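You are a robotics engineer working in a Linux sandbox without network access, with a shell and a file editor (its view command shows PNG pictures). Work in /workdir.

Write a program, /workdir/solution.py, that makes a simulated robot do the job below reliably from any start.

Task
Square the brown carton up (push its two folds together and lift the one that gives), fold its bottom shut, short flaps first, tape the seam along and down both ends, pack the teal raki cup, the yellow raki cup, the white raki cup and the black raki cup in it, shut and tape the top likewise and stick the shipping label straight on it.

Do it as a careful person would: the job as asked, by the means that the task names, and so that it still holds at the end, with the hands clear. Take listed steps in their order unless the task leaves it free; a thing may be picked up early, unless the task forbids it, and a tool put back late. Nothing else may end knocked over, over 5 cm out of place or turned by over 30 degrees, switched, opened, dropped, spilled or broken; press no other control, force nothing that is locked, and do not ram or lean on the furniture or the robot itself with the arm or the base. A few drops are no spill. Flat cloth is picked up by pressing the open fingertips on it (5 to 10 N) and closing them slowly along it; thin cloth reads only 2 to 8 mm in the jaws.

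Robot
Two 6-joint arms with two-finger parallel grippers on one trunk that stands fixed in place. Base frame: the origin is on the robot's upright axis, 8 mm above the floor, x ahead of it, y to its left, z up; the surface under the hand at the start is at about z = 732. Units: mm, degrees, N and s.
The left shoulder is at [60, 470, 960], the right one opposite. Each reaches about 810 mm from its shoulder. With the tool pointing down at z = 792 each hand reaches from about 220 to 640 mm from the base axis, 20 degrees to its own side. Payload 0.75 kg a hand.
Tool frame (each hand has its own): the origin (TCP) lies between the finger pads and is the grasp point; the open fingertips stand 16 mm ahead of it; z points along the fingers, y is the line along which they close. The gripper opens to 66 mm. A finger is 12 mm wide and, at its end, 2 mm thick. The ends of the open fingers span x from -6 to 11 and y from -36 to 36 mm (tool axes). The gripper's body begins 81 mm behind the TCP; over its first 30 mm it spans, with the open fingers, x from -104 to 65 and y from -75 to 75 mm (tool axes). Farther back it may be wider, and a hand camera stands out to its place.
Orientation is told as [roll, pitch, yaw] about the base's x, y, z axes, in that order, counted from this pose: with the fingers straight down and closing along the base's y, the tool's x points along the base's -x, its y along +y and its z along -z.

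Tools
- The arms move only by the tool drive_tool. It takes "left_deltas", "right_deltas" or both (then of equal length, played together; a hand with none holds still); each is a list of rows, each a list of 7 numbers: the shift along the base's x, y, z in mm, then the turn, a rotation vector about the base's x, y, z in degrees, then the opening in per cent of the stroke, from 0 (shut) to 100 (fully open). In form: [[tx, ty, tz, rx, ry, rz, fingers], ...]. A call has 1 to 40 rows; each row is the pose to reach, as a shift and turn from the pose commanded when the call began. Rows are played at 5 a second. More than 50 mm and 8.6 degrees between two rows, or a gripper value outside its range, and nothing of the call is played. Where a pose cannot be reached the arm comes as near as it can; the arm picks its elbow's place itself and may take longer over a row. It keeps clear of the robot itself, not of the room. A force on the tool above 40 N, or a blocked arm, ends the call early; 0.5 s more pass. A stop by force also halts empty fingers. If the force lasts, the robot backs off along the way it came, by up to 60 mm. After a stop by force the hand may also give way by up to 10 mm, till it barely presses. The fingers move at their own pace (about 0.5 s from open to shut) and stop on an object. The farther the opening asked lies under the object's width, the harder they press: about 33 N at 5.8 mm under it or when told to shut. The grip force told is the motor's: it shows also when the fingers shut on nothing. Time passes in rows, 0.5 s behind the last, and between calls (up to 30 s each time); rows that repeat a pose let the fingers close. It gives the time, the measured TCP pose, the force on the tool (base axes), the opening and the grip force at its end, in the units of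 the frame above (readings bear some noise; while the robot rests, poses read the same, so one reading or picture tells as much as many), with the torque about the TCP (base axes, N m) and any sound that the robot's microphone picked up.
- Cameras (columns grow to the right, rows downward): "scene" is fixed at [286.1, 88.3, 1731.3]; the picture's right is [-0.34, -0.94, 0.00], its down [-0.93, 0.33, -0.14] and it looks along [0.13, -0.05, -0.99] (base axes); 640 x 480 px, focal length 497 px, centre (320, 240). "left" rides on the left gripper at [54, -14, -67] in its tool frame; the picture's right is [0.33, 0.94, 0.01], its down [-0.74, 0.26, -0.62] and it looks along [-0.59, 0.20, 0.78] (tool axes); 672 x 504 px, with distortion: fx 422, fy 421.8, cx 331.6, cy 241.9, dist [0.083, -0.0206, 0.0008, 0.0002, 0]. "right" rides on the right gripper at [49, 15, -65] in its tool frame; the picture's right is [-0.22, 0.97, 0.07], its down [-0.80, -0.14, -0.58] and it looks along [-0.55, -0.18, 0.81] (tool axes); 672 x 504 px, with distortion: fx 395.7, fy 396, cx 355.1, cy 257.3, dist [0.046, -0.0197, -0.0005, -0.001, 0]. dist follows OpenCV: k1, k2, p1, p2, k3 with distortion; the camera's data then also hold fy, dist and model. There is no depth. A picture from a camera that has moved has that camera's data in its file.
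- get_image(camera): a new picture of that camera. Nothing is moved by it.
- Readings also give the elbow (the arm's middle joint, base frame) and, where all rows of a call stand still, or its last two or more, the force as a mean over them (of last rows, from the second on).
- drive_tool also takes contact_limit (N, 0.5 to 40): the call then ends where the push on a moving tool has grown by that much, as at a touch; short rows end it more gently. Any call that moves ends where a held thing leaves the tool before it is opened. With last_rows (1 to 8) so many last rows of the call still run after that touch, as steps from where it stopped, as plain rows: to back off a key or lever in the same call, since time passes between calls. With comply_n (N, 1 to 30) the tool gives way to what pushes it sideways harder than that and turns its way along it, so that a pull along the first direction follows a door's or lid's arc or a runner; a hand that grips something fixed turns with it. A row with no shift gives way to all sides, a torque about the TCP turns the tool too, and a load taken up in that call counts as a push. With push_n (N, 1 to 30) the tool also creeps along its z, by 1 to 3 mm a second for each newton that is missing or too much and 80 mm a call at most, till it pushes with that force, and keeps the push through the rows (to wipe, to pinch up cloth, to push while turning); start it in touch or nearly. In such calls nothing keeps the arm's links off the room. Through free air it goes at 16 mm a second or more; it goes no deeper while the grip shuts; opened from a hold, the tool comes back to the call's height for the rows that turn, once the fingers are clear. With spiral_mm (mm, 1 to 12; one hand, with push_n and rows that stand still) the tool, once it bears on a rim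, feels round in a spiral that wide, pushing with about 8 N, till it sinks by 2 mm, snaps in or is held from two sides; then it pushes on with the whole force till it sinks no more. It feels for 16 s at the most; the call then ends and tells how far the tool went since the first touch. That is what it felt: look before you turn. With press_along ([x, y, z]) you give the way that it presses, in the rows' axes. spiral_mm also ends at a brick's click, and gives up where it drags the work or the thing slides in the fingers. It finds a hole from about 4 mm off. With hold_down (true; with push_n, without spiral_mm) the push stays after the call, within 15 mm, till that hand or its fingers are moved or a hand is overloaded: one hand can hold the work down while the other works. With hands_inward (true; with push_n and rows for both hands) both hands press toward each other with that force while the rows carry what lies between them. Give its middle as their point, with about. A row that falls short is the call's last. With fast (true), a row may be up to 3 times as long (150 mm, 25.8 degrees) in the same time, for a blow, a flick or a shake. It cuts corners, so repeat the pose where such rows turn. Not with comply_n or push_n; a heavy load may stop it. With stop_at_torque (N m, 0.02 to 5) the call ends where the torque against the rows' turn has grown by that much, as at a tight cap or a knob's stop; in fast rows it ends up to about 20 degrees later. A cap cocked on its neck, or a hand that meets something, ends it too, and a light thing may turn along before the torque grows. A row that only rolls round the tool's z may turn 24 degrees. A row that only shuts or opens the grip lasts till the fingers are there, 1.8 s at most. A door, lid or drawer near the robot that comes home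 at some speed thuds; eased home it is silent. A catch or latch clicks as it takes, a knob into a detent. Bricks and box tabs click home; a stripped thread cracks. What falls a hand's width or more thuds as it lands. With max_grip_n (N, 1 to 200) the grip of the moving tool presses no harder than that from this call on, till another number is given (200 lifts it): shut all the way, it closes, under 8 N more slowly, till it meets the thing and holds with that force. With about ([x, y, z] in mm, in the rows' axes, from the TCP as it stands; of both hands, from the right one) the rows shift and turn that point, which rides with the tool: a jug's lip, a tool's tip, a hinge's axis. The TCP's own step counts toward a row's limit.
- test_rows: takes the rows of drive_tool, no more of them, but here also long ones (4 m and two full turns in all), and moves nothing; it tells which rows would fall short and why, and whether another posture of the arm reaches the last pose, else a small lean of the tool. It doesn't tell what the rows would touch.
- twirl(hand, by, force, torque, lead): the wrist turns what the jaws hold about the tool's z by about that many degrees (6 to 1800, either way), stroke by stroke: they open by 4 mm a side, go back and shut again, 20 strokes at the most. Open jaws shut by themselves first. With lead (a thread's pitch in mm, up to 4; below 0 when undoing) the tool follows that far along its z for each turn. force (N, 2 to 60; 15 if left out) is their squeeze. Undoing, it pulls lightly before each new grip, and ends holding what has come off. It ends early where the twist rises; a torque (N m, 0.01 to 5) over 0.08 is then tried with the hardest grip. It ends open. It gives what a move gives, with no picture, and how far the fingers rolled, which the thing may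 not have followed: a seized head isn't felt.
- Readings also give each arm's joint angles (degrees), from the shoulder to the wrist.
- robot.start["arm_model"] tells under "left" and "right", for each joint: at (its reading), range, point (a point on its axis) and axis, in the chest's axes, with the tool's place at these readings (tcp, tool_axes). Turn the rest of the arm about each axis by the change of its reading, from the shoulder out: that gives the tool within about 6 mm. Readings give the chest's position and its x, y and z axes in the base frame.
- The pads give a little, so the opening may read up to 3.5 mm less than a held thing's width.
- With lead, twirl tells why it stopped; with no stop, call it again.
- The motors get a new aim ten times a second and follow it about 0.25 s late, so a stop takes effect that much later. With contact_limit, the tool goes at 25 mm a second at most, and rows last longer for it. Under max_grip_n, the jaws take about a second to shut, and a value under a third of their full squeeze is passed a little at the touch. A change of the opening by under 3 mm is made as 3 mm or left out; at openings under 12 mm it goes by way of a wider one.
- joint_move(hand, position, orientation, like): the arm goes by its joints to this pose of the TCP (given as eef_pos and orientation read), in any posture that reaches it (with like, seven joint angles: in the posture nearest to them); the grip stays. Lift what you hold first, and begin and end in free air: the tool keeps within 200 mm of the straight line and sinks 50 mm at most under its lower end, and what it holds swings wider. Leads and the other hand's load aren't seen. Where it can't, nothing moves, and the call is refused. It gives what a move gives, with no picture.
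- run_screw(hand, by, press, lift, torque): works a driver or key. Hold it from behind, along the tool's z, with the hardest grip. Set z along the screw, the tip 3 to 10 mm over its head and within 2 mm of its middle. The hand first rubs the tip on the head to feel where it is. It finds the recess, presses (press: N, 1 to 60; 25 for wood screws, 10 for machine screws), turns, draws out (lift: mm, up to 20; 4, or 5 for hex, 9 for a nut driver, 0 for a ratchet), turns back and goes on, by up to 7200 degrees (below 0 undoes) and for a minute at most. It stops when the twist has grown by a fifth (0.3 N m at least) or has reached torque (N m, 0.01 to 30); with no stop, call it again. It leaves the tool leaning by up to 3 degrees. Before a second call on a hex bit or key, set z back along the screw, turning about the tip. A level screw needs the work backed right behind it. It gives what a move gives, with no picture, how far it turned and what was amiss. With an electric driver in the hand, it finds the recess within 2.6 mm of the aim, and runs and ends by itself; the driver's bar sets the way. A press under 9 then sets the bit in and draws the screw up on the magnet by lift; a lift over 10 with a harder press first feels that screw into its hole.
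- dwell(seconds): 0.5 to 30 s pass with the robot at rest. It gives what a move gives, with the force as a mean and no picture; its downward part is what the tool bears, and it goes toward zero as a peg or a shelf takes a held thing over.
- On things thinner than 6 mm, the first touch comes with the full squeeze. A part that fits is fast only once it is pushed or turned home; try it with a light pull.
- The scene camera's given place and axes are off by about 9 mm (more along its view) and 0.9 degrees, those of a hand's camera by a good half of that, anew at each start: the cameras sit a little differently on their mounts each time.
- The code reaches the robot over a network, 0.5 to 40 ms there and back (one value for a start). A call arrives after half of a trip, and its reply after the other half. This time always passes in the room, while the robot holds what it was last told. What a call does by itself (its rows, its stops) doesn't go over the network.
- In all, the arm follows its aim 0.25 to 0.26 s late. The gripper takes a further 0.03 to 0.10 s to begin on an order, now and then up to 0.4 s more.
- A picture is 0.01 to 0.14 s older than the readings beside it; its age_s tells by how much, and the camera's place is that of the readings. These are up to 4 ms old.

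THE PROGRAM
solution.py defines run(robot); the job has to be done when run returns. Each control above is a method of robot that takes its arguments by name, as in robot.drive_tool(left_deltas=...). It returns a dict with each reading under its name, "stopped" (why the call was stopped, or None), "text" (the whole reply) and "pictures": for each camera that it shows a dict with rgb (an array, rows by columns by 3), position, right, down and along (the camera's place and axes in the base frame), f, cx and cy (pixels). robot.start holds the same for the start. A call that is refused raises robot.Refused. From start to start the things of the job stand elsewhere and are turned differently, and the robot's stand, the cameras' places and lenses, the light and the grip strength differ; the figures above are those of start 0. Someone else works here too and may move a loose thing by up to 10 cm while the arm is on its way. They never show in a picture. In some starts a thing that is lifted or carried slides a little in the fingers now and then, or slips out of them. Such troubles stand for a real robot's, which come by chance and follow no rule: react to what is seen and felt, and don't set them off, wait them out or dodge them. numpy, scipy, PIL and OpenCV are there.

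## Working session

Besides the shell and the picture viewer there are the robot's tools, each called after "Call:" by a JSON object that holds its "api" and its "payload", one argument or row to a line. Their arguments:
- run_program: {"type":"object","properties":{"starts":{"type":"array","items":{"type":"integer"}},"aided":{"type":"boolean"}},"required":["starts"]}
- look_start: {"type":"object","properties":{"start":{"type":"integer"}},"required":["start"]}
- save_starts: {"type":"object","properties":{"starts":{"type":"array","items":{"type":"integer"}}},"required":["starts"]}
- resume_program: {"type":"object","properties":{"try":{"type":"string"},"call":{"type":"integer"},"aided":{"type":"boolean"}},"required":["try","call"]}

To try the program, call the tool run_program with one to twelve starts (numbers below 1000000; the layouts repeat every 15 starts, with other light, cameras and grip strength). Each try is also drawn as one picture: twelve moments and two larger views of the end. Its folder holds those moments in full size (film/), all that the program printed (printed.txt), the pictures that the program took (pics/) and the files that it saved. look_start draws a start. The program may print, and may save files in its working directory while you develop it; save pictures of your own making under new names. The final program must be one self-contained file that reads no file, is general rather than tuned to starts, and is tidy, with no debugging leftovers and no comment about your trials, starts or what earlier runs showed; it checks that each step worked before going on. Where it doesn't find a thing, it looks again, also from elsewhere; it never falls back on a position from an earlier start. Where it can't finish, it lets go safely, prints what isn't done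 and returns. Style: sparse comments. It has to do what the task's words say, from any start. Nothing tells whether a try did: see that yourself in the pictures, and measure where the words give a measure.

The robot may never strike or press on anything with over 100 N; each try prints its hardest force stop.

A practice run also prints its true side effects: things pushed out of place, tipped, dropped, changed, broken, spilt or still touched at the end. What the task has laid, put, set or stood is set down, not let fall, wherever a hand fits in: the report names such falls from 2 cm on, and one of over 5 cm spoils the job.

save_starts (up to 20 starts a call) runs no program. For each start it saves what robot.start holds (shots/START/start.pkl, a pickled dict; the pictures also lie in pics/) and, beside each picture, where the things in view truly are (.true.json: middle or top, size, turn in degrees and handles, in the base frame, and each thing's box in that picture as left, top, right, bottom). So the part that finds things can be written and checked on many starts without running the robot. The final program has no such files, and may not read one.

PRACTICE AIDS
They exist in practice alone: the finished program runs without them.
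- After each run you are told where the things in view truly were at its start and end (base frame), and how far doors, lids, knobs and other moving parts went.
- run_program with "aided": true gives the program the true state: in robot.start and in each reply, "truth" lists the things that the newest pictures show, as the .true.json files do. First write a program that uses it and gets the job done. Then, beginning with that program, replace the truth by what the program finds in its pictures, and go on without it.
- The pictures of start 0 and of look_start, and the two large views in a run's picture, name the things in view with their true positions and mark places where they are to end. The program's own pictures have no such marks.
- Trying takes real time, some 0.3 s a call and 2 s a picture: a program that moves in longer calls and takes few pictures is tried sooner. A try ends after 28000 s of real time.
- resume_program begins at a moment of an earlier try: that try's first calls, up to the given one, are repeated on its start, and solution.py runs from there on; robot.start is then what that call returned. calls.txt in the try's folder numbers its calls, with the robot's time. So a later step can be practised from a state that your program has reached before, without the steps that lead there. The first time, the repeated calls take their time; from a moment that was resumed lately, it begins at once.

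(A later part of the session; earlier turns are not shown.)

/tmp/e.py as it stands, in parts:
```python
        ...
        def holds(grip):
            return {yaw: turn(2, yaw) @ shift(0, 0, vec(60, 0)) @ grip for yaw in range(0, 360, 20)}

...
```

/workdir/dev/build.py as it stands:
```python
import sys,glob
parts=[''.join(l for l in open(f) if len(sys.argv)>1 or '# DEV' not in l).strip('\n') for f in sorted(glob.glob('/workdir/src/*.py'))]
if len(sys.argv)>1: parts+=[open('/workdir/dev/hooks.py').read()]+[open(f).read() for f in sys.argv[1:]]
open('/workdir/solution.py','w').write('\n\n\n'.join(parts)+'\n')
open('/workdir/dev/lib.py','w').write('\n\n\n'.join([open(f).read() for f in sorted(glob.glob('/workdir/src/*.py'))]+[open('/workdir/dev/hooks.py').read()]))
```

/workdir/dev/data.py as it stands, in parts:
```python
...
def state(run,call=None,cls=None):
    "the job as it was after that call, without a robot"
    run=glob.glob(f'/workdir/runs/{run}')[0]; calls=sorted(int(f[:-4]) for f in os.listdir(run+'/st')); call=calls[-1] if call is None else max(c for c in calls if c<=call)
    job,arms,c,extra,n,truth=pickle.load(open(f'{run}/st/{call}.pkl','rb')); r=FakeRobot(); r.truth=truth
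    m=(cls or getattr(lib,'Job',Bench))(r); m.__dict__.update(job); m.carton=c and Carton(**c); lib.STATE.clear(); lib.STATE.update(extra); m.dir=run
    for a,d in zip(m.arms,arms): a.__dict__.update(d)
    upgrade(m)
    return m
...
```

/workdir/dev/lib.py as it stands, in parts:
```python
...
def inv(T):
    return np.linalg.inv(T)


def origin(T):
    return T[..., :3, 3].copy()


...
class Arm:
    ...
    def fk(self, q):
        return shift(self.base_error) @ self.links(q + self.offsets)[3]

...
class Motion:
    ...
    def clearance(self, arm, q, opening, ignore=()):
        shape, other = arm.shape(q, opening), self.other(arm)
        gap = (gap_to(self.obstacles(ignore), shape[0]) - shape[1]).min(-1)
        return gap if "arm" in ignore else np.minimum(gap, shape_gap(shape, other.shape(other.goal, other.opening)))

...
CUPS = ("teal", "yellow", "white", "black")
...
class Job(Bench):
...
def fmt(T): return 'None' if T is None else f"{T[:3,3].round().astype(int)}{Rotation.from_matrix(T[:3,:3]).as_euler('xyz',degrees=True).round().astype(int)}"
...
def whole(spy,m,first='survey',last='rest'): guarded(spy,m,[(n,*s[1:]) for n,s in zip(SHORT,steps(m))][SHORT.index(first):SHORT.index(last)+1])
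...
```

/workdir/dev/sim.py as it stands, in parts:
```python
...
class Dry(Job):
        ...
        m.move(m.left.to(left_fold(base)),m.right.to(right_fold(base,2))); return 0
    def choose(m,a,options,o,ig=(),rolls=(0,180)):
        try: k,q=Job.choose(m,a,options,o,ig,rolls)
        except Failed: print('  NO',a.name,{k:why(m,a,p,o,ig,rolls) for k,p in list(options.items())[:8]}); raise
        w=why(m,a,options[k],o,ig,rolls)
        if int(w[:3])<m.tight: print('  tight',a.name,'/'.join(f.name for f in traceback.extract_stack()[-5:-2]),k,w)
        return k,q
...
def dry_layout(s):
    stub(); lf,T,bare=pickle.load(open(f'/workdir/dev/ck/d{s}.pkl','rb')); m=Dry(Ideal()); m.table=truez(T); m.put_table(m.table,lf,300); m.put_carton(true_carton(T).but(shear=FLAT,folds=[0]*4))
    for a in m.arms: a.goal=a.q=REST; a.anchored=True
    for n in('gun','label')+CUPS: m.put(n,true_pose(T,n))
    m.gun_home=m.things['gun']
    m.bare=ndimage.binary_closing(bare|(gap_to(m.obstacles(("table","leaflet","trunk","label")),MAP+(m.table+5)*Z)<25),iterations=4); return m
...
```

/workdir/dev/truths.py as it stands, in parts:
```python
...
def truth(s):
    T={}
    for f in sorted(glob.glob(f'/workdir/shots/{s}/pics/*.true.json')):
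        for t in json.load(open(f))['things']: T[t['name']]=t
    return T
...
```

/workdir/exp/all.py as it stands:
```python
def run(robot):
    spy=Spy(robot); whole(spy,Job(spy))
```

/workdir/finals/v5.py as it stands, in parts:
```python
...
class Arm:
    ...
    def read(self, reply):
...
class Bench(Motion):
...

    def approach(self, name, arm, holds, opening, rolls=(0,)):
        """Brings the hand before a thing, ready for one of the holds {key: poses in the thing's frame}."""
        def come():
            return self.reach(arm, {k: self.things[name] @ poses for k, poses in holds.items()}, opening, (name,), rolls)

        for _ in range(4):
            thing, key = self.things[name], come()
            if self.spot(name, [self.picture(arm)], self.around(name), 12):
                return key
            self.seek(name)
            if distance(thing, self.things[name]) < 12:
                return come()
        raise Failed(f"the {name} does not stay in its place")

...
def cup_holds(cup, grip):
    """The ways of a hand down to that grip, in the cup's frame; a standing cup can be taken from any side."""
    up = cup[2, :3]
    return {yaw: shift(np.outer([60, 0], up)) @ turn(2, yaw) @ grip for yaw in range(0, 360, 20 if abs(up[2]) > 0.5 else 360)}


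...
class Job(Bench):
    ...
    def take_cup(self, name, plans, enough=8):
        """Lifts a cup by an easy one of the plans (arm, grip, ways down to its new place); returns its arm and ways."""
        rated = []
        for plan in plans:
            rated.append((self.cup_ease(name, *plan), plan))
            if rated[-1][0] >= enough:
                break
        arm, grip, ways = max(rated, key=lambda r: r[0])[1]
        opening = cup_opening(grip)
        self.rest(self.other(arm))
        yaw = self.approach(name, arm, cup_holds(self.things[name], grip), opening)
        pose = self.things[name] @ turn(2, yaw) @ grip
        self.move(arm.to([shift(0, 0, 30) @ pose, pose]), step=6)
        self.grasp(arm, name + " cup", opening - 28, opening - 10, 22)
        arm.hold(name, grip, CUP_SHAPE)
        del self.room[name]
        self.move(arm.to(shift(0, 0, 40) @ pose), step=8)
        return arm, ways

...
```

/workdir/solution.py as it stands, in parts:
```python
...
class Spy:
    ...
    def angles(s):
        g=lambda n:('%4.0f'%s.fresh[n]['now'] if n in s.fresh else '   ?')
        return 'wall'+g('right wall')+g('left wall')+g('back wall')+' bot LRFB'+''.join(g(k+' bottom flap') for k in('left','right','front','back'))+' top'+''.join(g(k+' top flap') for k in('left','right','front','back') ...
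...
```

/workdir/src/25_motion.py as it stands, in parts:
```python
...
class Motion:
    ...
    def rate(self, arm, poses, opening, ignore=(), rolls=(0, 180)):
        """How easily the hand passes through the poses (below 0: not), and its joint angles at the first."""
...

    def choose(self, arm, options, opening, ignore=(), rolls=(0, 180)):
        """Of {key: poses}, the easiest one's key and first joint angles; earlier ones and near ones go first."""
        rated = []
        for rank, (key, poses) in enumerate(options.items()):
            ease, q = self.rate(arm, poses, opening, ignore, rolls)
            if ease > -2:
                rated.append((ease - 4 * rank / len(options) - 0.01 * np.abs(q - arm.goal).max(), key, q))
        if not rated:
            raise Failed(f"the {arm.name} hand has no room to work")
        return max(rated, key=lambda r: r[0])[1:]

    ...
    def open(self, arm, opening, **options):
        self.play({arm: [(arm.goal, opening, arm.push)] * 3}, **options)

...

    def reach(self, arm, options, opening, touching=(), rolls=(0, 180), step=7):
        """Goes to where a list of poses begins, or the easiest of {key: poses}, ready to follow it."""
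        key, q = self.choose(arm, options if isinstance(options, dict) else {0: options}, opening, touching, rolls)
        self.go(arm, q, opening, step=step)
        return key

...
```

Call:
{"api": "run_program", "payload": {
  "starts": [167,168,169,170],
  "aided": true
}}

```text
start 167: the program ran to its end; ended at 366 s after 181 calls; force stops 0; side effects: none; picture: runs/135_start167/film.png
truly, at the start (base frame, mm): teal raki cup middle [293.0, -21.0, 759.0], turned 92.0 degrees; brown carton inside top [313.0, 206.0, 807.0], turned -17.0 degrees; yellow raki cup middle [289.0, 56.0, 759.0], turned -7.0 degrees; white raki cup middle [538.0, -15.0, 759.0], turned -163.0 degrees; black raki cup middle [279.0, -201.0, 759.0], turned -142.0 degrees; shipping label middle [467.0, -158.0, 809.0], turned -69.0 degrees; brown carton back bottom flap middle [435.0, 126.0, 744.0], turned to 0.0 degrees (shut 90.0, open 0.0); brown carton back wall middle [459.0, 204.0, 744.0], turned to 178.0 degrees (shut 90.0, open 0.0); brown carton front bottom flap middle [301.0, 166.0, 735.0], turned to -0.0 degrees (shut 90.0, open 0.0); brown carton left bottom flap middle [278.0, 177.0, 742.0], turned to 0.0 degrees (shut 90.0, open 0.0); brown carton left wall middle [301.0, 252.0, 742.0], turned to 2.0 degrees (shut 90.0, open 0.0); brown carton right bottom flap middle [460.0, 123.0, 738.0], turned to -0.0 degrees (shut 90.0, open 0.0); brown carton back top flap middle [482.0, 282.0, 744.0], turned to 0.0 degrees (shut 90.0, open 0.0); brown carton left top flap middle [323.0, 326.0, 742.0], turned to 0.0 degrees (shut 90.0, open 0.0); brown carton front top flap middle [348.0, 322.0, 735.0], turned to -0.0 degrees (shut 90.0, open 0.0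); red tape gun middle [444.0, 459.0, 763.0], turned -43.0 degrees
truly, at the end (base frame, mm): brown carton middle [325.0, 244.0, 735.0], turned -17.0 degrees; teal raki cup middle [293.0, -21.0, 759.0], turned 92.0 degrees; brown carton inside top [313.0, 206.0, 807.0], turned -17.0 degrees; yellow raki cup middle [289.0, 56.0, 759.0], turned -7.0 degrees; white raki cup middle [538.0, -15.0, 759.0], turned -163.0 degrees; black raki cup middle [279.0, -201.0, 759.0], turned -142.0 degrees; shipping label middle [467.0, -158.0, 809.0], turned -69.0 degrees; blue t-shirt middle [401.0, -504.0, 760.0], its own corners (two of the hem, then the upper outer ends) [[345.0, -524.0, 739.0], [373.0, -479.0, 735.0], [408.0, -538.0, 735.0], [408.0, -359.0, 741.0]], the middle of its top edge [443.0, -469.0, 735.0], 20% lying open; red tape gun middle [444.0, 459.0, 763.0], turned -43.0 degrees; brown carton left top flap middle [323.0, 326.0, 742.0], turned to 0.0 degrees (shut 90.0, open 0.0); brown carton front top flap middle [348.0, 322.0, 735.0], turned to -0.0 degrees (shut 90.0, open 0.0); brown carton left wall middle [301.0, 252.0, 742.0], turned to 2.0 degrees (shut 90.0, open 0.0); brown carton back top flap middle [482.0, 282.0, 744.0], turned to 0.0 degrees (shut 90.0, open 0.0); brown carton right top flap middle [505.0, 271.0, 738.0], turned to -0.0 degrees (shut 90.0, open 0.0)
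truly, parts that move: brown carton back bottom flap turns from 90 (shut) to 0 (open) degrees: 0 at the start, 0 to 0 on the way, 0 at the end; brown carton back wall turns from 90 (shut) to 0 (open) degrees: 178 at the start, 178 to 178 on the way, 178 at the end; brown carton front bottom flap turns from 90 (shut) to 0 (open) degrees: -0 at the start, -0 to -0 on the way, -0 at the end; brown carton left bottom flap turns from 90 (shut) to 0 (open) degrees: 0 at the start, 0 to 0 on the way, 0 at the end; brown carton left wall turns from 90 (shut) to 0 (open) degrees: 2 at the start, 2 to 2 on the way, 2 at the end; brown carton right bottom flap turns from 90 (shut) to 0 (open) degrees: -0 at the start, -0 to -0 on the way, -0 at the end; brown carton back top flap turns from 90 (shut) to 0 (open) degrees: 0 at the start, 0 to 0 on the way, 0 at the end; brown carton left top flap turns from 90 (shut) to 0 (open) degrees: 0 at the start, 0 to 0 on the way, 0 at the end

start 168: the program ran to its end; ended at 1528 s after 793 calls; force stops 0; side effects: pk cup teal was dropped, not set down; picture: runs/135_start168/film.png
truly, at the start (base frame, mm): brown carton middle [471.0, 156.0, 741.0], turned -95.0 degrees; teal raki cup middle [430.0, -141.0, 765.0], turned 25.0 degrees; brown carton inside top [432.0, 160.0, 813.0], turned -95.0 degrees; yellow raki cup middle [452.0, -264.0, 765.0], turned 112.0 degrees; white raki cup middle [488.0, -180.0, 765.0], turned 62.0 degrees; black raki cup middle [478.0, -359.0, 765.0], turned 111.0 degrees; shipping label middle [593.0, -312.0, 815.0], turned -50.0 degrees; brown carton back bottom flap middle [377.0, 25.0, 750.0], turned to 0.0 degrees (shut 90.0, open 0.0); brown carton front bottom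 flap middle [390.0, 164.0, 741.0], turned to -0.0 degrees (shut 90.0, open 0.0); brown carton left bottom flap middle [397.0, 189.0, 748.0], turned to 0.0 degrees (shut 90.0, open 0.0); brown carton right bottom flap middle [379.0, -1.0, 744.0], turned to -0.0 degrees (shut 90.0, open 0.0); brown carton back wall middle [458.0, 17.0, 750.0], turned to 178.0 degrees (shut 90.0, open 0.0); brown carton left wall middle [474.0, 181.0, 748.0], turned to 2.0 degrees (shut 90.0, open 0.0); brown carton right wall middle [456.0, -8.0, 744.0], turned to 2.0 degrees (shut 90.0, open 0.0); label feeder middle [613.0, -295.0, 777.0], turned -50.0 degrees; brown carton back top flap middle [539.0, 9.0, 750.0], turned to 0.0 degrees (shut 90.0, open 0.0)
truly, at the end (base frame, mm): brown carton middle [471.0, 156.0, 741.0], turned -95.0 degrees; brown carton inside top [432.0, 160.0, 813.0], turned -95.0 degrees; yellow raki cup middle [452.0, -264.0, 765.0], turned 112.0 degrees; white raki cup middle [488.0, -180.0, 765.0], turned 62.0 degrees; black raki cup middle [479.0, -359.0, 765.0], turned 111.0 degrees; shipping label middle [593.0, -312.0, 815.0], turned -50.0 degrees; clay rosette middle [317.0, 580.0, 768.0], turned -83.0 degrees; clay leaf middle [399.0, 590.0, 768.0], turned -83.0 degrees; clay rosette middle [308.0, 657.0, 768.0], turned -83.0 degrees; slate slab middle [395.0, 629.0, 752.0], turned -83.0 degrees; clay leaf middle [390.0, 667.0, 768.0], turned -83.0 degrees; loop handle middle [481.0, 600.0, 778.0], turned 7.0 degrees; loop handle middle [472.0, 677.0, 778.0], turned 7.0 degrees; red tape gun middle [476.0, 387.0, 769.0], turned 6.0 degrees; blue t-shirt middle [614.0, -647.0, 766.0], its own corners (two of the hem, then the upper outer ends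) [[562.0, -676.0, 745.0], [582.0, -627.0, 741.0], [627.0, -679.0, 741.0], [595.0, -502.0, 747.0]], the middle of its top edge [649.0, -605.0, 741.0], 20% lying open; unfired casserole middle [387.0, 859.0, 803.0], turned -83.0 degrees
truly, parts that move: brown carton back bottom flap turns from 90 (shut) to 0 (open) degrees: 0 at the start, 0 to 0 on the way, 0 at the end; brown carton front bottom flap turns from 90 (shut) to 0 (open) degrees: -0 at the start, -0 to -0 on the way, -0 at the end; brown carton left bottom flap turns from 90 (shut) to 0 (open) degrees: 0 at the start, 0 to 0 on the way, 0 at the end; brown carton right bottom flap turns from 90 (shut) to 0 (open) degrees: -0 at the start, -0 to -0 on the way, -0 at the end; brown carton back wall turns from 90 (shut) to 0 (open) degrees: 178 at the start, 178 to 178 on the way, 178 at the end; brown carton left wall turns from 90 (shut) to 0 (open) degrees: 2 at the start, 2 to 2 on the way, 2 at the end; brown carton right wall turns from 90 (shut) to 0 (open) degrees: 2 at the start, 2 to 2 on the way, 2 at the end; brown carton back top flap turns from 90 (shut) to 0 (open) degrees: 0 at the start, 0 to 0 on the way, 0 at the end

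start 169: the program ran to its end; ended at 324 s after 151 calls; force stops 0; side effects: none; picture: runs/135_start169/film.png
truly, at the start (base frame, mm): brown carton middle [362.0, 152.0, 734.0], turned -87.0 degrees; teal raki cup middle [313.0, -239.0, 757.0], turned 135.0 degrees; brown carton inside top [323.0, 150.0, 805.0], turned -87.0 degrees; yellow raki cup middle [393.0, -349.0, 757.0], turned -101.0 degrees; white raki cup middle [561.0, -103.0, 757.0], turned 135.0 degrees; black raki cup middle [435.0, -174.0, 757.0], turned -135.0 degrees; shipping label middle [575.0, -322.0, 807.0], turned -57.0 degrees; brown carton back bottom flap middle [289.0, 8.0, 743.0], turned to 0.0 degrees (shut 90.0, open 0.0); brown carton back wall middle [370.0, 12.0, 743.0], turned to 178.0 degrees (shut 90.0, open 0.0); brown carton right wall middle [371.0, -13.0, 736.0], turned to 2.0 degrees (shut 90.0, open 0.0); brown carton front bottom flap middle [281.0, 147.0, 734.0], turned to 0.0 degrees (shut 90.0, open 0.0); brown carton left bottom flap middle [283.0, 173.0, 740.0], turned to 0.0 degrees (shut 90.0, open 0.0); brown carton left wall middle [361.0, 177.0, 740.0], turned to 2.0 degrees (shut 90.0, open 0.0); brown carton back top flap middle [451.0, 17.0, 743.0], turned to 0.0 degrees (shut 90.0, open 0.0); label feeder middle [597.0, -307.0, 769.0], turned -57.0 degrees; brown carton right top flap middle [449.0, -8.0, 736.0], turned to -0.0 degrees (shut 90.0, open 0.0)
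truly, at the end (base frame, mm): brown carton middle [362.0, 152.0, 734.0], turned -87.0 degrees; teal raki cup middle [313.0, -239.0, 757.0], turned 135.0 degrees; brown carton inside top [323.0, 150.0, 805.0], turned -87.0 degrees; yellow raki cup middle [393.0, -349.0, 757.0], turned -101.0 degrees; white raki cup middle [555.0, -179.0, 757.0], turned 110.0 degrees; black raki cup middle [435.0, -174.0, 757.0], turned -135.0 degrees; shipping label middle [575.0, -322.0, 807.0], turned -57.0 degrees; red tape gun middle [404.0, 389.0, 761.0], turned 14.0 degrees; blue t-shirt middle [576.0, -655.0, 758.0], its own corners (two of the hem, then the upper outer ends) [[524.0, -683.0, 738.0], [545.0, -634.0, 734.0], [589.0, -687.0, 733.0], [559.0, -510.0, 739.0]], the middle of its top edge [612.0, -612.0, 734.0], 20% lying open
truly, parts that move: brown carton back bottom flap turns from 90 (shut) to 0 (open) degrees: 0 at the start, 0 to 0 on the way, 0 at the end; brown carton back wall turns from 90 (shut) to 0 (open) degrees: 178 at the start, 178 to 178 on the way, 178 at the end; brown carton right wall turns from 90 (shut) to 0 (open) degrees: 2 at the start, 2 to 2 on the way, 2 at the end; brown carton front bottom flap turns from 90 (shut) to 0 (open) degrees: 0 at the start, 0 to 0 on the way, 0 at the end; brown carton left bottom flap turns from 90 (shut) to 0 (open) degrees: 0 at the start, 0 to 0 on the way, 0 at the end; brown carton left wall turns from 90 (shut) to 0 (open) degrees: 2 at the start, 2 to 2 on the way, 2 at the end; brown carton back top flap turns from 90 (shut) to 0 (open) degrees: 0 at the start, 0 to 0 on the way, 0 at the end; brown carton right top flap turns from 90 (shut) to 0 (open) degrees: -0 at the start, -0 to -0 on the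 way, -0 at the end

start 170: the program ran to its end; ended at 311 s after 139 calls; force stops 0; side effects: none; picture: runs/135_start170/film.png
truly, at the start (base frame, mm): brown carton middle [326.0, 15.0, 740.0], turned 21.0 degrees; teal raki cup middle [298.0, -161.0, 764.0], turned 113.0 degrees; brown carton inside top [340.0, -22.0, 812.0], turned 21.0 degrees; yellow raki cup middle [400.0, -148.0, 764.0], turned -28.0 degrees; white raki cup middle [349.0, -213.0, 764.0], turned 1.0 degrees; black raki cup middle [569.0, -76.0, 764.0], turned 83.0 degrees; shipping label middle [517.0, -218.0, 814.0], turned -75.0 degrees; brown carton left top flap middle [274.0, 78.0, 746.0], turned to 0.0 degrees (shut 90.0, open 0.0); brown carton front top flap middle [296.0, 91.0, 740.0], turned to -0.0 degrees (shut 90.0, open 0.0); brown carton left wall middle [302.0, 6.0, 746.0], turned to 2.0 degrees (shut 90.0, open 0.0); brown carton back top flap middle [427.0, 141.0, 749.0], turned to 0.0 degrees (shut 90.0, open 0.0); brown carton back wall middle [456.0, 65.0, 749.0], turned to 178.0 degrees (shut 90.0, open 0.0); brown carton left bottom flap middle [330.0, -67.0, 746.0], turned to 0.0 degrees (shut 90.0, open 0.0); brown carton front bottom flap middle [355.0, -61.0, 740.0], turned to -0.0 degrees (shut 90.0, open 0.0); brown carton back bottom flap middle [485.0, -11.0, 749.0], turned to 0.0 degrees (shut 90.0, open 0.0); label feeder middle [542.0, -211.0, 776.0], turned -75.0 degrees
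truly, at the end (base frame, mm): teal raki cup middle [298.0, -161.0, 764.0], turned 113.0 degrees; brown carton inside top [340.0, -22.0, 812.0], turned 21.0 degrees; yellow raki cup middle [400.0, -146.0, 764.0], turned -31.0 degrees; white raki cup middle [346.0, -215.0, 760.0], turned -66.0 degrees; black raki cup middle [392.0, -190.0, 764.0], turned 176.0 degrees; shipping label middle [517.0, -218.0, 814.0], turned -75.0 degrees; clay rosette middle [247.0, 661.0, 767.0], turned -85.0 degrees; loop handle middle [404.0, 675.0, 779.0], turned 5.0 degrees; red tape gun middle [395.0, 367.0, 767.0], turned -32.0 degrees; blue t-shirt middle [499.0, -577.0, 765.0], its own corners (two of the hem, then the upper outer ends) [[446.0, -605.0, 744.0], [467.0, -556.0, 740.0], [511.0, -610.0, 739.0], [485.0, -432.0, 745.0]], the middle of its top edge [535.0, -536.0, 740.0], 20% lying open; slate slab middle [322.0, 706.0, 751.0], turned -85.0 degrees
truly, parts that move: brown carton left top flap turns from 90 (shut) to 0 (open) degrees: 0 at the start, 0 to 0 on the way, 0 at the end; brown carton front top flap turns from 90 (shut) to 0 (open) degrees: -0 at the start, -0 to -0 on the way, -0 at the end; brown carton left wall turns from 90 (shut) to 0 (open) degrees: 2 at the start, 2 to 2 on the way, 2 at the end; brown carton back top flap turns from 90 (shut) to 0 (open) degrees: 0 at the start, 0 to 0 on the way, 0 at the end; brown carton back wall turns from 90 (shut) to 0 (open) degrees: 178 at the start, 178 to 178 on the way, 178 at the end; brown carton left bottom flap turns from 90 (shut) to 0 (open) degrees: 0 at the start, 0 to 0 on the way, 0 at the end; brown carton front bottom flap turns from 90 (shut) to 0 (open) degrees: -0 at the start, -0 to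 -0 on the way, -0 at the end; brown carton back bottom flap turns from 90 (shut) to 0 (open) degrees: 0 at the start, 0 to 0 on the way, 0 at the end
```

```bash
cd /workdir; cp finals/v5.py solution.py; for s in 167 168 169 170; do echo "== $s"; grep -v " spot [a-z]* 27 .* 0\.[4-7]\| fill " runs/135_start$s/out.txt | cut -c1-190 | head -22; done
```

```text
== 167
#0 ===== survey t 0.0
#179 spot yellow 16 [287  52 731][0 0 0] 0.46 [ 2.7 -1.9 -0.2  0. ]
#179 spot black 27 [ 266 -207  731][0 0 0] 0.33 [-7.7 -3.7 -0.2  0. ]
#179 END t 361.6 cpu 35
== 168
#0 ===== survey t 0.0
#114 END t 225.8 cpu 28
#114 TEST 0 teal black [ 483 -357  741][0 0 0] [ 400. -360.  741.]
#114 ===== park t 225.8
#119 spot teal 1 [ 430 -138  741][0 0 0] 0.37 [ 3.4 -0.4 -0.2  0. ]
#121 grasp teal cup right 4.2
#123 >> stopped in row 20 (right hand): the held thing left the tool; the commanded pose is now the measured one
#123 RETRY stopped in row 20 (right hand): the held thing left the tool; the commanded pose is now the measured one ['step2670', 'park_cup1753', 'cup_way1809', 'reach503', 'go490', 'play427'
#125 >> heard: thud, thud
#142 carton [461  90 747][ 90   0 -95] 2 [0. 0. 0. 0.] 0.99 off[-0.2  0.6 -0.1 -0.1 -0.   0.8] true 2 [ 0. -0.  0.  0.]
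#142 stray black [ 479 -364  741][0 0 0] 0.45 [ 3.  -7.6 -0.2  0. ]
#149 spot teal 2 None 0 None
#149 brown [ 356. -528.  771.] 0.12
#161 fallen [ 321.6 -546.1  765. ] [0. 0. 1.] 0.18 true [-181. -309.   23.] 88 -176.0
#245 spot teal 19 None 0 None
#245 brown [ 340. -472.  771.] 0.14
#255 fallen [ 313.  -487.9  765. ] [0. 0. 1.] 0.19 true [-181. -309.   23.] 88 -176.0
#255 RETRY the teal cup is not to be seen ['take_stock1644', 'seek1482']
#274 carton [461  90 747][ 90   0 -95] 2 [0. 0. 0. 0.] 0.99 off[-0.2  0.5 -0.1 -0.1 -0.   0.6] true 2 [ 0. -0.  0.  0.]
#281 spot teal 2 None 0 None
#281 brown [ 356. -532.  771.] 0.14
#292 fallen [ 326.4 -545.7  765. ] [ 0.  0. -1.] 0.19 true [-181. -309.   23.] 88 -176.0
== 169
#0 ===== survey t 0.0
#110 END t 221.7 cpu 27
#110 TEST 18 white yellow [ 395 -348  731][0 0 0] [ 400.  -260.   731.3]
#110 ===== park t 221.7
#114 spot white 1 [ 567 -104  731][0 0 0] 0.39 [ 1.4 -0.6  0.3  0. ]
#116 grasp white cup right 0.0
#116 RETRY the right hand missed the white cup ['step2670', 'park_cup1751', 'take_cup1802', 'grasp450']
#135 carton [370  81 737][ 90   0 -87] 2 [0. 0. 0. 0.] 0.98 off[-0.3 -0.1  0.1 -0.  -0.  -0.1] true 2 [ 0. -0.  0.  0.]
#135 stray yellow [ 396 -348  731][0 0 0] 0.47 [-2.1  1.4  0.3  0. ]
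#135 stray white [ 574 -184  731][0 0 0] 0.47 [-2.7 -1.   0.3  0. ]
#140 spot white 1 [ 578 -183  731][0 0 0] 0.38 [ 0.9 -0.1  0.3  0. ]
#142 grasp white cup right 4.3
#145 lag -0.5
#146 lag 0.1
#149 END t 317.7 cpu 30
== 170
#0 ===== survey t 0.0
#111 END t 224.6 cpu 28
#111 TEST 36 black white [ 348 -215  740][0 0 0] [ 340.  -300.   740.1]
#111 ===== park t 224.6
#116 spot black 1 None 0 None
#123 spot black 2 [ 479 -107  740][0 0 0] 0.56 [-2.6  2.7  0.5  0. ]
#126 spot black 1 [ 484 -107  740][0 0 0] 0.41 [1.9 2.4 0.5 0. ]
#128 grasp black cup right 5.7
#132 lag 0.1
#133 lag 7.7
#136 END t 300.6 cpu 29
```

View /workdir/runs/135_start168/film.png

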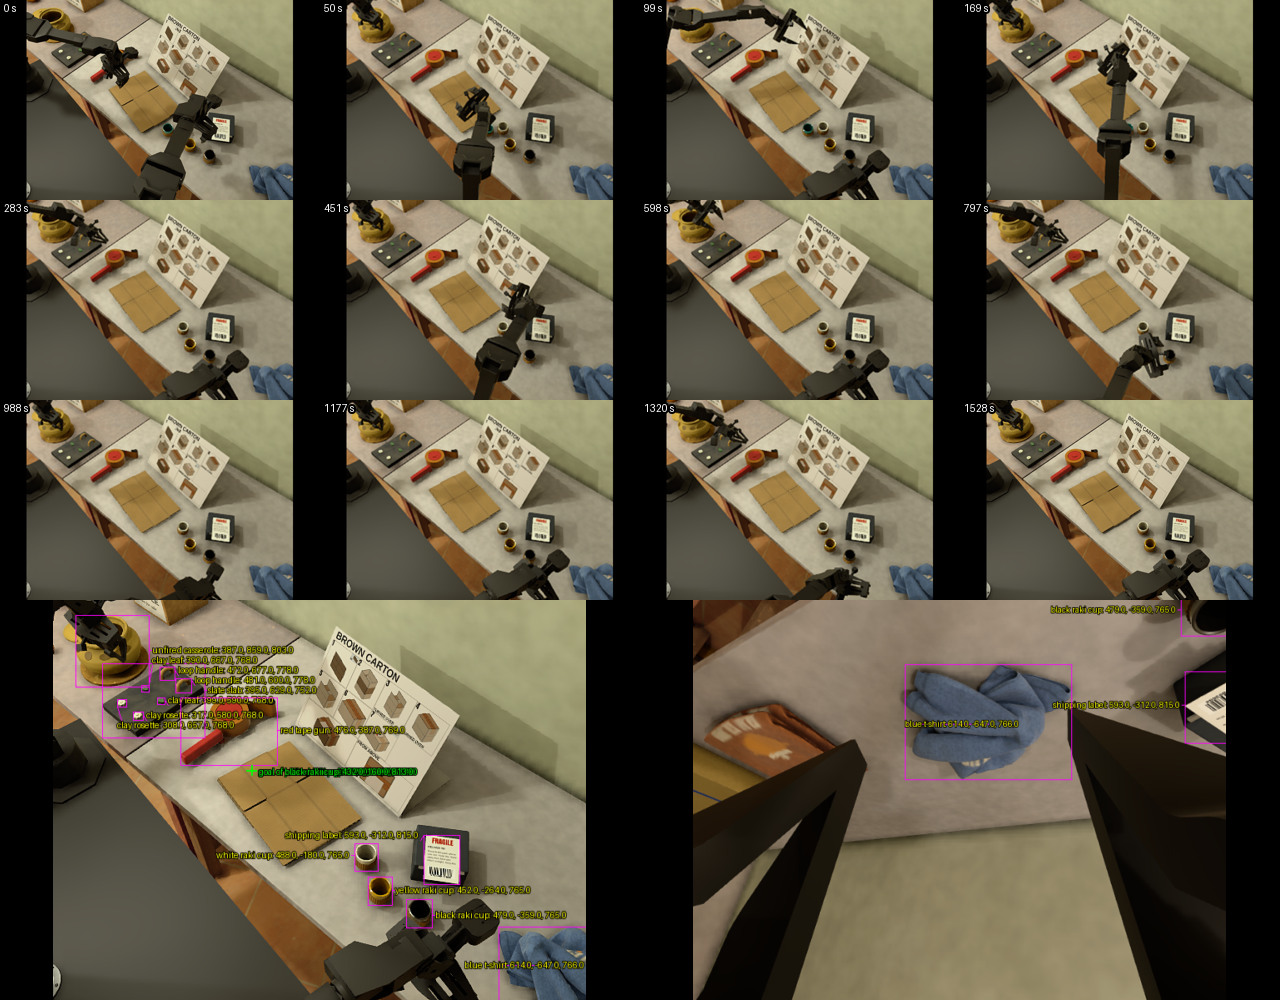

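```bash
cd /workdir; ./p <<'E'
for c in (121,122,123,124,125,126):
    m=state('135_start168',c); a=m.right; t=m.robot.truth['teal raki cup']; print(c,fmt(a.pose),a.q.round(),a.width,t['centre'],m.front)
E
cd dev; cat > tcarry.py <<'E'
# dry: where cups go while they are carried
from sim import *
Dry.choose=Job.choose; old=Dry.play; go=Job.go
def play(m,paths,**k):
    for a,p in paths.items():
        if a.held in CUPS and sys._getframe(1).f_code.co_name=='go':
            q=np.array([r[0] for r in p]); P=origin(a.fk(q)@inv(a.grip)); out.append(f"{'P' if m.carton.sealed else 'k'}{len(p)}:x{P[:,0].min():.0f},h{P[:,2].max()-m.table:.0f}")
    old(m,paths,**k)
Dry.play=play
for s in eval(sys.argv[1]):
    out=[]; m=dry_layout(s); whole(m.robot,m,'square','black'); print(s,*out,flush=True)
E
(timeout 400 python tcarry.py 'range(0,8)' & timeout 400 python tcarry.py 'range(8,15)'; wait) 2>&1 | cut -c1-200
```

```text
121 [ 431 -119  789][-180   15 -180] [ 45.  38.  88. -11.  46.  59.] 4.2 [430.0, -144.0, 765.0] 319.4
122 [ 430 -118  829][-180   15 -180] [45. 34. 87. -9. 51. 56.] 2.7 [434.0, -142.0, 792.0] 319.4
123 [ 469 -331  860][-177   13  175] [ 20.  18. 107.  -8.  47.  37.] 0.0 [332.0, -334.0, 770.0] 319.4
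124 [ 469 -331  860][-177   13  175] [ 20.  18. 107.  -8.  47.  37.] 0.0 [328.0, -335.0, 768.0] 319.4
125 [ 303 -517 1054][-175   20  175] [-10. -35. 125.  -0.  70.   0.] 66.0 [-178.0, -312.0, 22.0] 319.4
126 [ 302 -517 1054][-175   20  175] [-10. -35. 125.  -0.  70.   0.] 66.0 [-178.0, -312.0, 22.0] 319.4
8 k6:x400,h55 k17:x420,h226 k22:x344,h221 k20:x340,h97 P25:x340,h257 P25:x370,h353 P32:x330,h253 P29:x312,h226
0 k8:x531,h118 k24:x359,h219 k34:x300,h125 P59:x318,h349 P14:x370,h288 P89:x313,h481 P27:x312,h253
9 k4:x354,h55 k15:x368,h55 k22:x440,h203 P20:x388,h286 P25:x370,h336 P36:x330,h257 P30:x312,h288
1 k12:x470,h114 k15:x368,h106 P35:x354,h265 P24:x370,h307 P100:x313,h375 P22:x312,h255
10 k3:x342,h55 k11:x436,h103 P16:x388,h323 P25:x370,h333 P16:x330,h277 P29:x312,h235
2 k11:x296,h95 k11:x571,h221 k18:x312,h168 P26:x312,h242 P36:x327,h280 P36:x330,h249 P28:x283,h255
11 k5:x344,h55 k31:x520,h216 k15:x345,h207 P18:x388,h332 P24:x363,h225 P80:x293,h523 P29:x312,h248
3 k3:x506,h55 k12:x375,h82 P28:x303,h281 P27:x370,h283 P38:x330,h247 P29:x312,h258
12 k3:x428,h55 k11:x449,h197 P24:x388,h279 P39:x370,h277 P37:x330,h336 P33:x312,h307
4 k4:x330,h55 k4:x452,h55 P25:x388,h236 P29:x278,h285 P22:x330,h259 P14:x312,h236
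13 k8:x366,h55 k13:x460,h91 k22:x359,h129 P22:x388,h232 P16:x363,h225 P33:x330,h287 P33:x312,h256
5 k3:x360,h55 k12:x301,h186 k11:x346,h97 k26:x400,h267 P35:x380,h290 P32:x370,h363 P41:x330,h273 P26:x312,h275
14 k3:x357,h55 k3:x448,h55 k11:x364,h184 k6:x560,h55 P20:x388,h299 P25:x370,h226 P41:x330,h218 P13:x312,h260
6 k8:x420,h55 k12:x320,h56 k48:x500,h201 k26:x420,h144 P28:x388,h309 P19:x370,h311 P43:x320,h223 P30:x312,h231
7 k4:x280,h55 P24:x380,h250 P22:x370,h267 P37:x330,h263 P28:x292,h283
```

```bash
cd /workdir/dev; cat > /tmp/tc2.py <<'E'
import sys; sys.path.insert(0,'/workdir/dev')
from sim import *
Dry.choose=Job.choose
def way(m,a,end,o):
    n=Job.way(m,a,end,o)
    if a.held in CUPS and np.abs(np.diff(n,axis=0)).max(1).sum()>130: print(s,a.held,a.name,m.carton.sealed,'cl',m.clearance(a,n[[0,-1]],4).round(),*[q.round().astype(int) for q in n])
    return n
Dry.way=way
for s in eval(sys.argv[1]):
    m=dry_layout(s); whole(m.robot,m,'square','black')
E
(python /tmp/tc2.py '[0,1,12]' & python /tmp/tc2.py '[11,6,5]'; wait) 2>&1 | cut -c1-230
```

```text
11 white right True cl [32. 29.] [  35    7  132 -158  -43   79] [  33    1  129 -160  -51   81] [  35    1   91 -111   19   63] [  58   39   47   10   91 -107]
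6 white right True cl [19. 29.] [ 53  13 121 -14  34  44] [ 53   2 113 -10  53  38] [ 55  21  71 -10  83  -2] [  58   39   46   10   91 -107]
5 teal right True cl [33. 29.] [ 14  11 126  20  34 -62] [ 14   6 124  16  41 -58] [34 11 78 13 70 34] [57 40 46 -7 85 73]
5 white right True cl [33. 29.] [ 40  16 118 -17  35  53] [ 43  16  70  -4  88 -75] [  58   39   48   10   89 -107]
0 teal left False cl [32. 47.] [28 53 51 -8 62 31] [ 30  18  98 -18  74 124] [ 23   3 137 -11  53 150]
0 teal left True cl [33. 29.] [ 24   0 144 154 -32 -93] [ 36   2 104  82  24 -57] [54 37 53  0 78 40]
0 white right True cl [29. 29.] [  43   18  118 -158  -43   88] [  43   13  116 -161  -50   91] [  42    3  107 -164  -68   96] [  43   20   74 -104   -9   -6] [  58   39   50   10   88 -107]
1 teal right True cl [27. 29.] [ 34  32  92  15  47 -56] [ 34  28  90  14  52 -54] [38 24 77  0 66  1] [54 24 60 -5 90 44] [57 40 47 -7 84 73]
1 white right True cl [30. 29.] [  43   17  118 -158  -43   88] [  42    3  107 -164  -68   96] [ 59  20  83 -53  14  48] [  58   39   49   10   89 -107]
12 yellow right True cl [33. 29.] [ 33  30  96  15  45 -57] [37 25 59 19 78 30] [47 43 32 27 87 41] [ 58  49  32 -11 102  70]
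12 white right True cl [33. 29.] [ 26  28  99 -10  40  33] [26 24 97 -9 46 31] [ 42  24  51   3  77 -76] [  58   39   49   10   89 -107]
```

```bash
cd /workdir; cp -r src finals/src_v6a; python - <<'E'
import sys; sys.path.insert(0,'dev'); from ed import *
ct('25','    def choose(self','        if not rated:','''    def choose(self, arm, options, opening, ignore=(), rolls=(0, 180), near=None):
        """Of {key: poses}, an easy one's key and first joint angles: an early one, or one near the given angles."""
        rated = []
        for rank, (key, poses) in enumerate(options.items()):
            ease, q = self.rate(arm, poses, opening, ignore, rolls)
            if near is None:
                worth = ease - 4 * rank / len(options) - 0.01 * np.abs(q - arm.goal).max()
            else:
                worth = min(ease, 10) - 0.02 * np.abs(q - near).max()
            if ease > -2:
                rated.append((worth, key, q))
''')
rp('25','rolls=(0, 180), step=7):\n        """Goes','rolls=(0, 180), step=7, near=None):\n        """Goes')
rp('25','self.choose(arm, options if isinstance(options, dict) else {0: options}, opening, touching, rolls)','self.choose(arm, options if isinstance(options, dict) else {0: options}, opening, touching, rolls, near)')
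rp('70','holds, opening, rolls=(0,)):','holds, opening, rolls=(0,), near=None):')
rp('70','''            return self.reach(arm, {k: self.things[name] @ poses for k, poses in holds.items()}, opening, (name,), rolls)''','''            options = {key: self.things[name] @ poses for key, poses in holds.items()}
            return self.reach(arm, options, opening, (name,), rolls, near=near)''')
rp('80','''        yaw = self.approach(name, arm, cup_holds(self.things[name], grip), opening)''','''        _, end = self.choose(arm, {k: way @ grip for k, way in enumerate(ways)}, 0, (name, "table", "carton"), (0,))
        yaw = self.approach(name, arm, cup_holds(self.things[name], grip), opening, near=end)''')
s=open('dev/sim.py').read()
s=s.replace("def choose(m,a,options,o,ig=(),rolls=(0,180)):","def choose(m,a,options,o,ig=(),rolls=(0,180),near=None):").replace("Job.choose(m,a,options,o,ig,rolls)","Job.choose(m,a,options,o,ig,rolls,near)")
open('dev/sim.py','w').write(s)
E
sed -n '/def choose/,/def play/p' src/25_motion.py | tail -7; python dev/build.py exp/all.py; cp finals/v5.py solution.py; cd dev; (timeout 400 python tcarry.py 'range(0,8)' & timeout 400 python tcarry.py 'range(8,15)'; wait) 2>&1 | cut -c1-200; grep -n "def cup_pinch" -A8 ../src/60_holds.py
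```

```text
            if ease > -2:
                rated.append((worth, key, q))
        if not rated:
            raise Failed(f"the {arm.name} hand has no room to work")
        return max(rated, key=lambda r: r[0])[1:]

    def play(self, paths, **options):
8 k5:x400,h55 k20:x420,h220 k14:x360,h228 k19:x340,h137 P20:x338,h255 P18:x370,h331 P16:x330,h254 P18:x312,h229
0 k11:x528,h118 k20:x363,h221 k30:x300,h132 P25:x322,h267 P12:x370,h309 P20:x318,h232 P23:x312,h245
1 k11:x472,h121 k13:x368,h100 P31:x388,h282 P23:x370,h260 P20:x316,h236 P14:x312,h232
9 k4:x354,h55 k10:x375,h55 k22:x440,h203 P26:x379,h239 P25:x370,h350 P12:x330,h262 P24:x312,h288
2 k15:x301,h94 k11:x571,h221 k18:x313,h176 P19:x355,h261 P26:x328,h280 P16:x330,h243 P22:x284,h251
10 k3:x342,h55 k12:x412,h55 P12:x388,h335 P30:x370,h281 P15:x330,h262 P21:x312,h338
3 k3:x506,h55 k14:x380,h96 P22:x378,h308 P20:x370,h321 P13:x330,h257 P21:x312,h272
11 k4:x348,h55 k54:x520,h285 k20:x324,h96 P14:x388,h309 P16:x370,h248 P20:x307,h249 P25:x312,h247
4 k3:x336,h55 k4:x452,h55 P25:x385,h255 P24:x268,h231 P15:x330,h249 P14:x312,h236
12 k17:x413,h55 k12:x449,h190 P18:x388,h279 P18:x370,h357 P14:x330,h218 P23:x312,h268
5 k3:x360,h55 k19:x306,h154 k13:x404,h162 k23:x400,h177 P20:x382,h267 P25:x370,h309 P15:x330,h255 P21:x312,h273
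13 k7:x367,h55 k16:x486,h65 k21:x345,h95 P19:x388,h228 P10:x370,h251 P14:x330,h239 P27:x312,h247
6 k7:x420,h55 k11:x320,h55 k48:x500,h201 k22:x420,h128 P17:x388,h256 P14:x370,h294 P22:x324,h212 P17:x312,h231
14 k3:x357,h55 k3:x448,h55 k11:x333,h94 k6:x560,h55 P19:x388,h248 P14:x370,h253 P17:x330,h259 P13:x312,h260
7 k4:x280,h55 P22:x375,h233 P17:x363,h225 P16:x330,h295 P23:x294,h261
132:def cup_pinch(side, tilt):
133-    """The fingers on both sides of a cup's wall, toward the cup's y (side 1) or -y."""
134-    return shift(0, 19.5 * side, CUP_HEIGHT - 1) @ turn(1, 180 - tilt) @ shift(-TIP[0], 0, 0)
135-
136-
137-def cup_clasp(slant, roll, spin=0):
138-    """The fingers round a cup, slanting from its mouth (0) toward its foot (180); rolled by 90, on its two ends."""
139-    return shift(0, 0, 27) @ turn(2, spin) @ turn(1, 180 - slant) @ turn(2, roll) @ shift(0, 0, -4 - abs(spin) / 5)
140-
```

```bash
cd /workdir; python - <<'E'
import sys; sys.path.insert(0,'dev'); from ed import *
rp('80','if (arm.pose - arm.target)[2, 3] > 9:','if (arm.pose - arm.target)[2, 3] > 6:')
E
python dev/build.py exp/all.py; python dev/build.py; cp solution.py finals/v6.py; python -m py_compile solution.py; grep -n "DEV\|robot\.log\|STATE\|truth\|open(['\"f]\|pickle" solution.py; wc -l solution.py; python -m pyflakes solution.py 2>&1 | head -5
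```

```text
2468 solution.py
python3.13: No module named pyflakes
```

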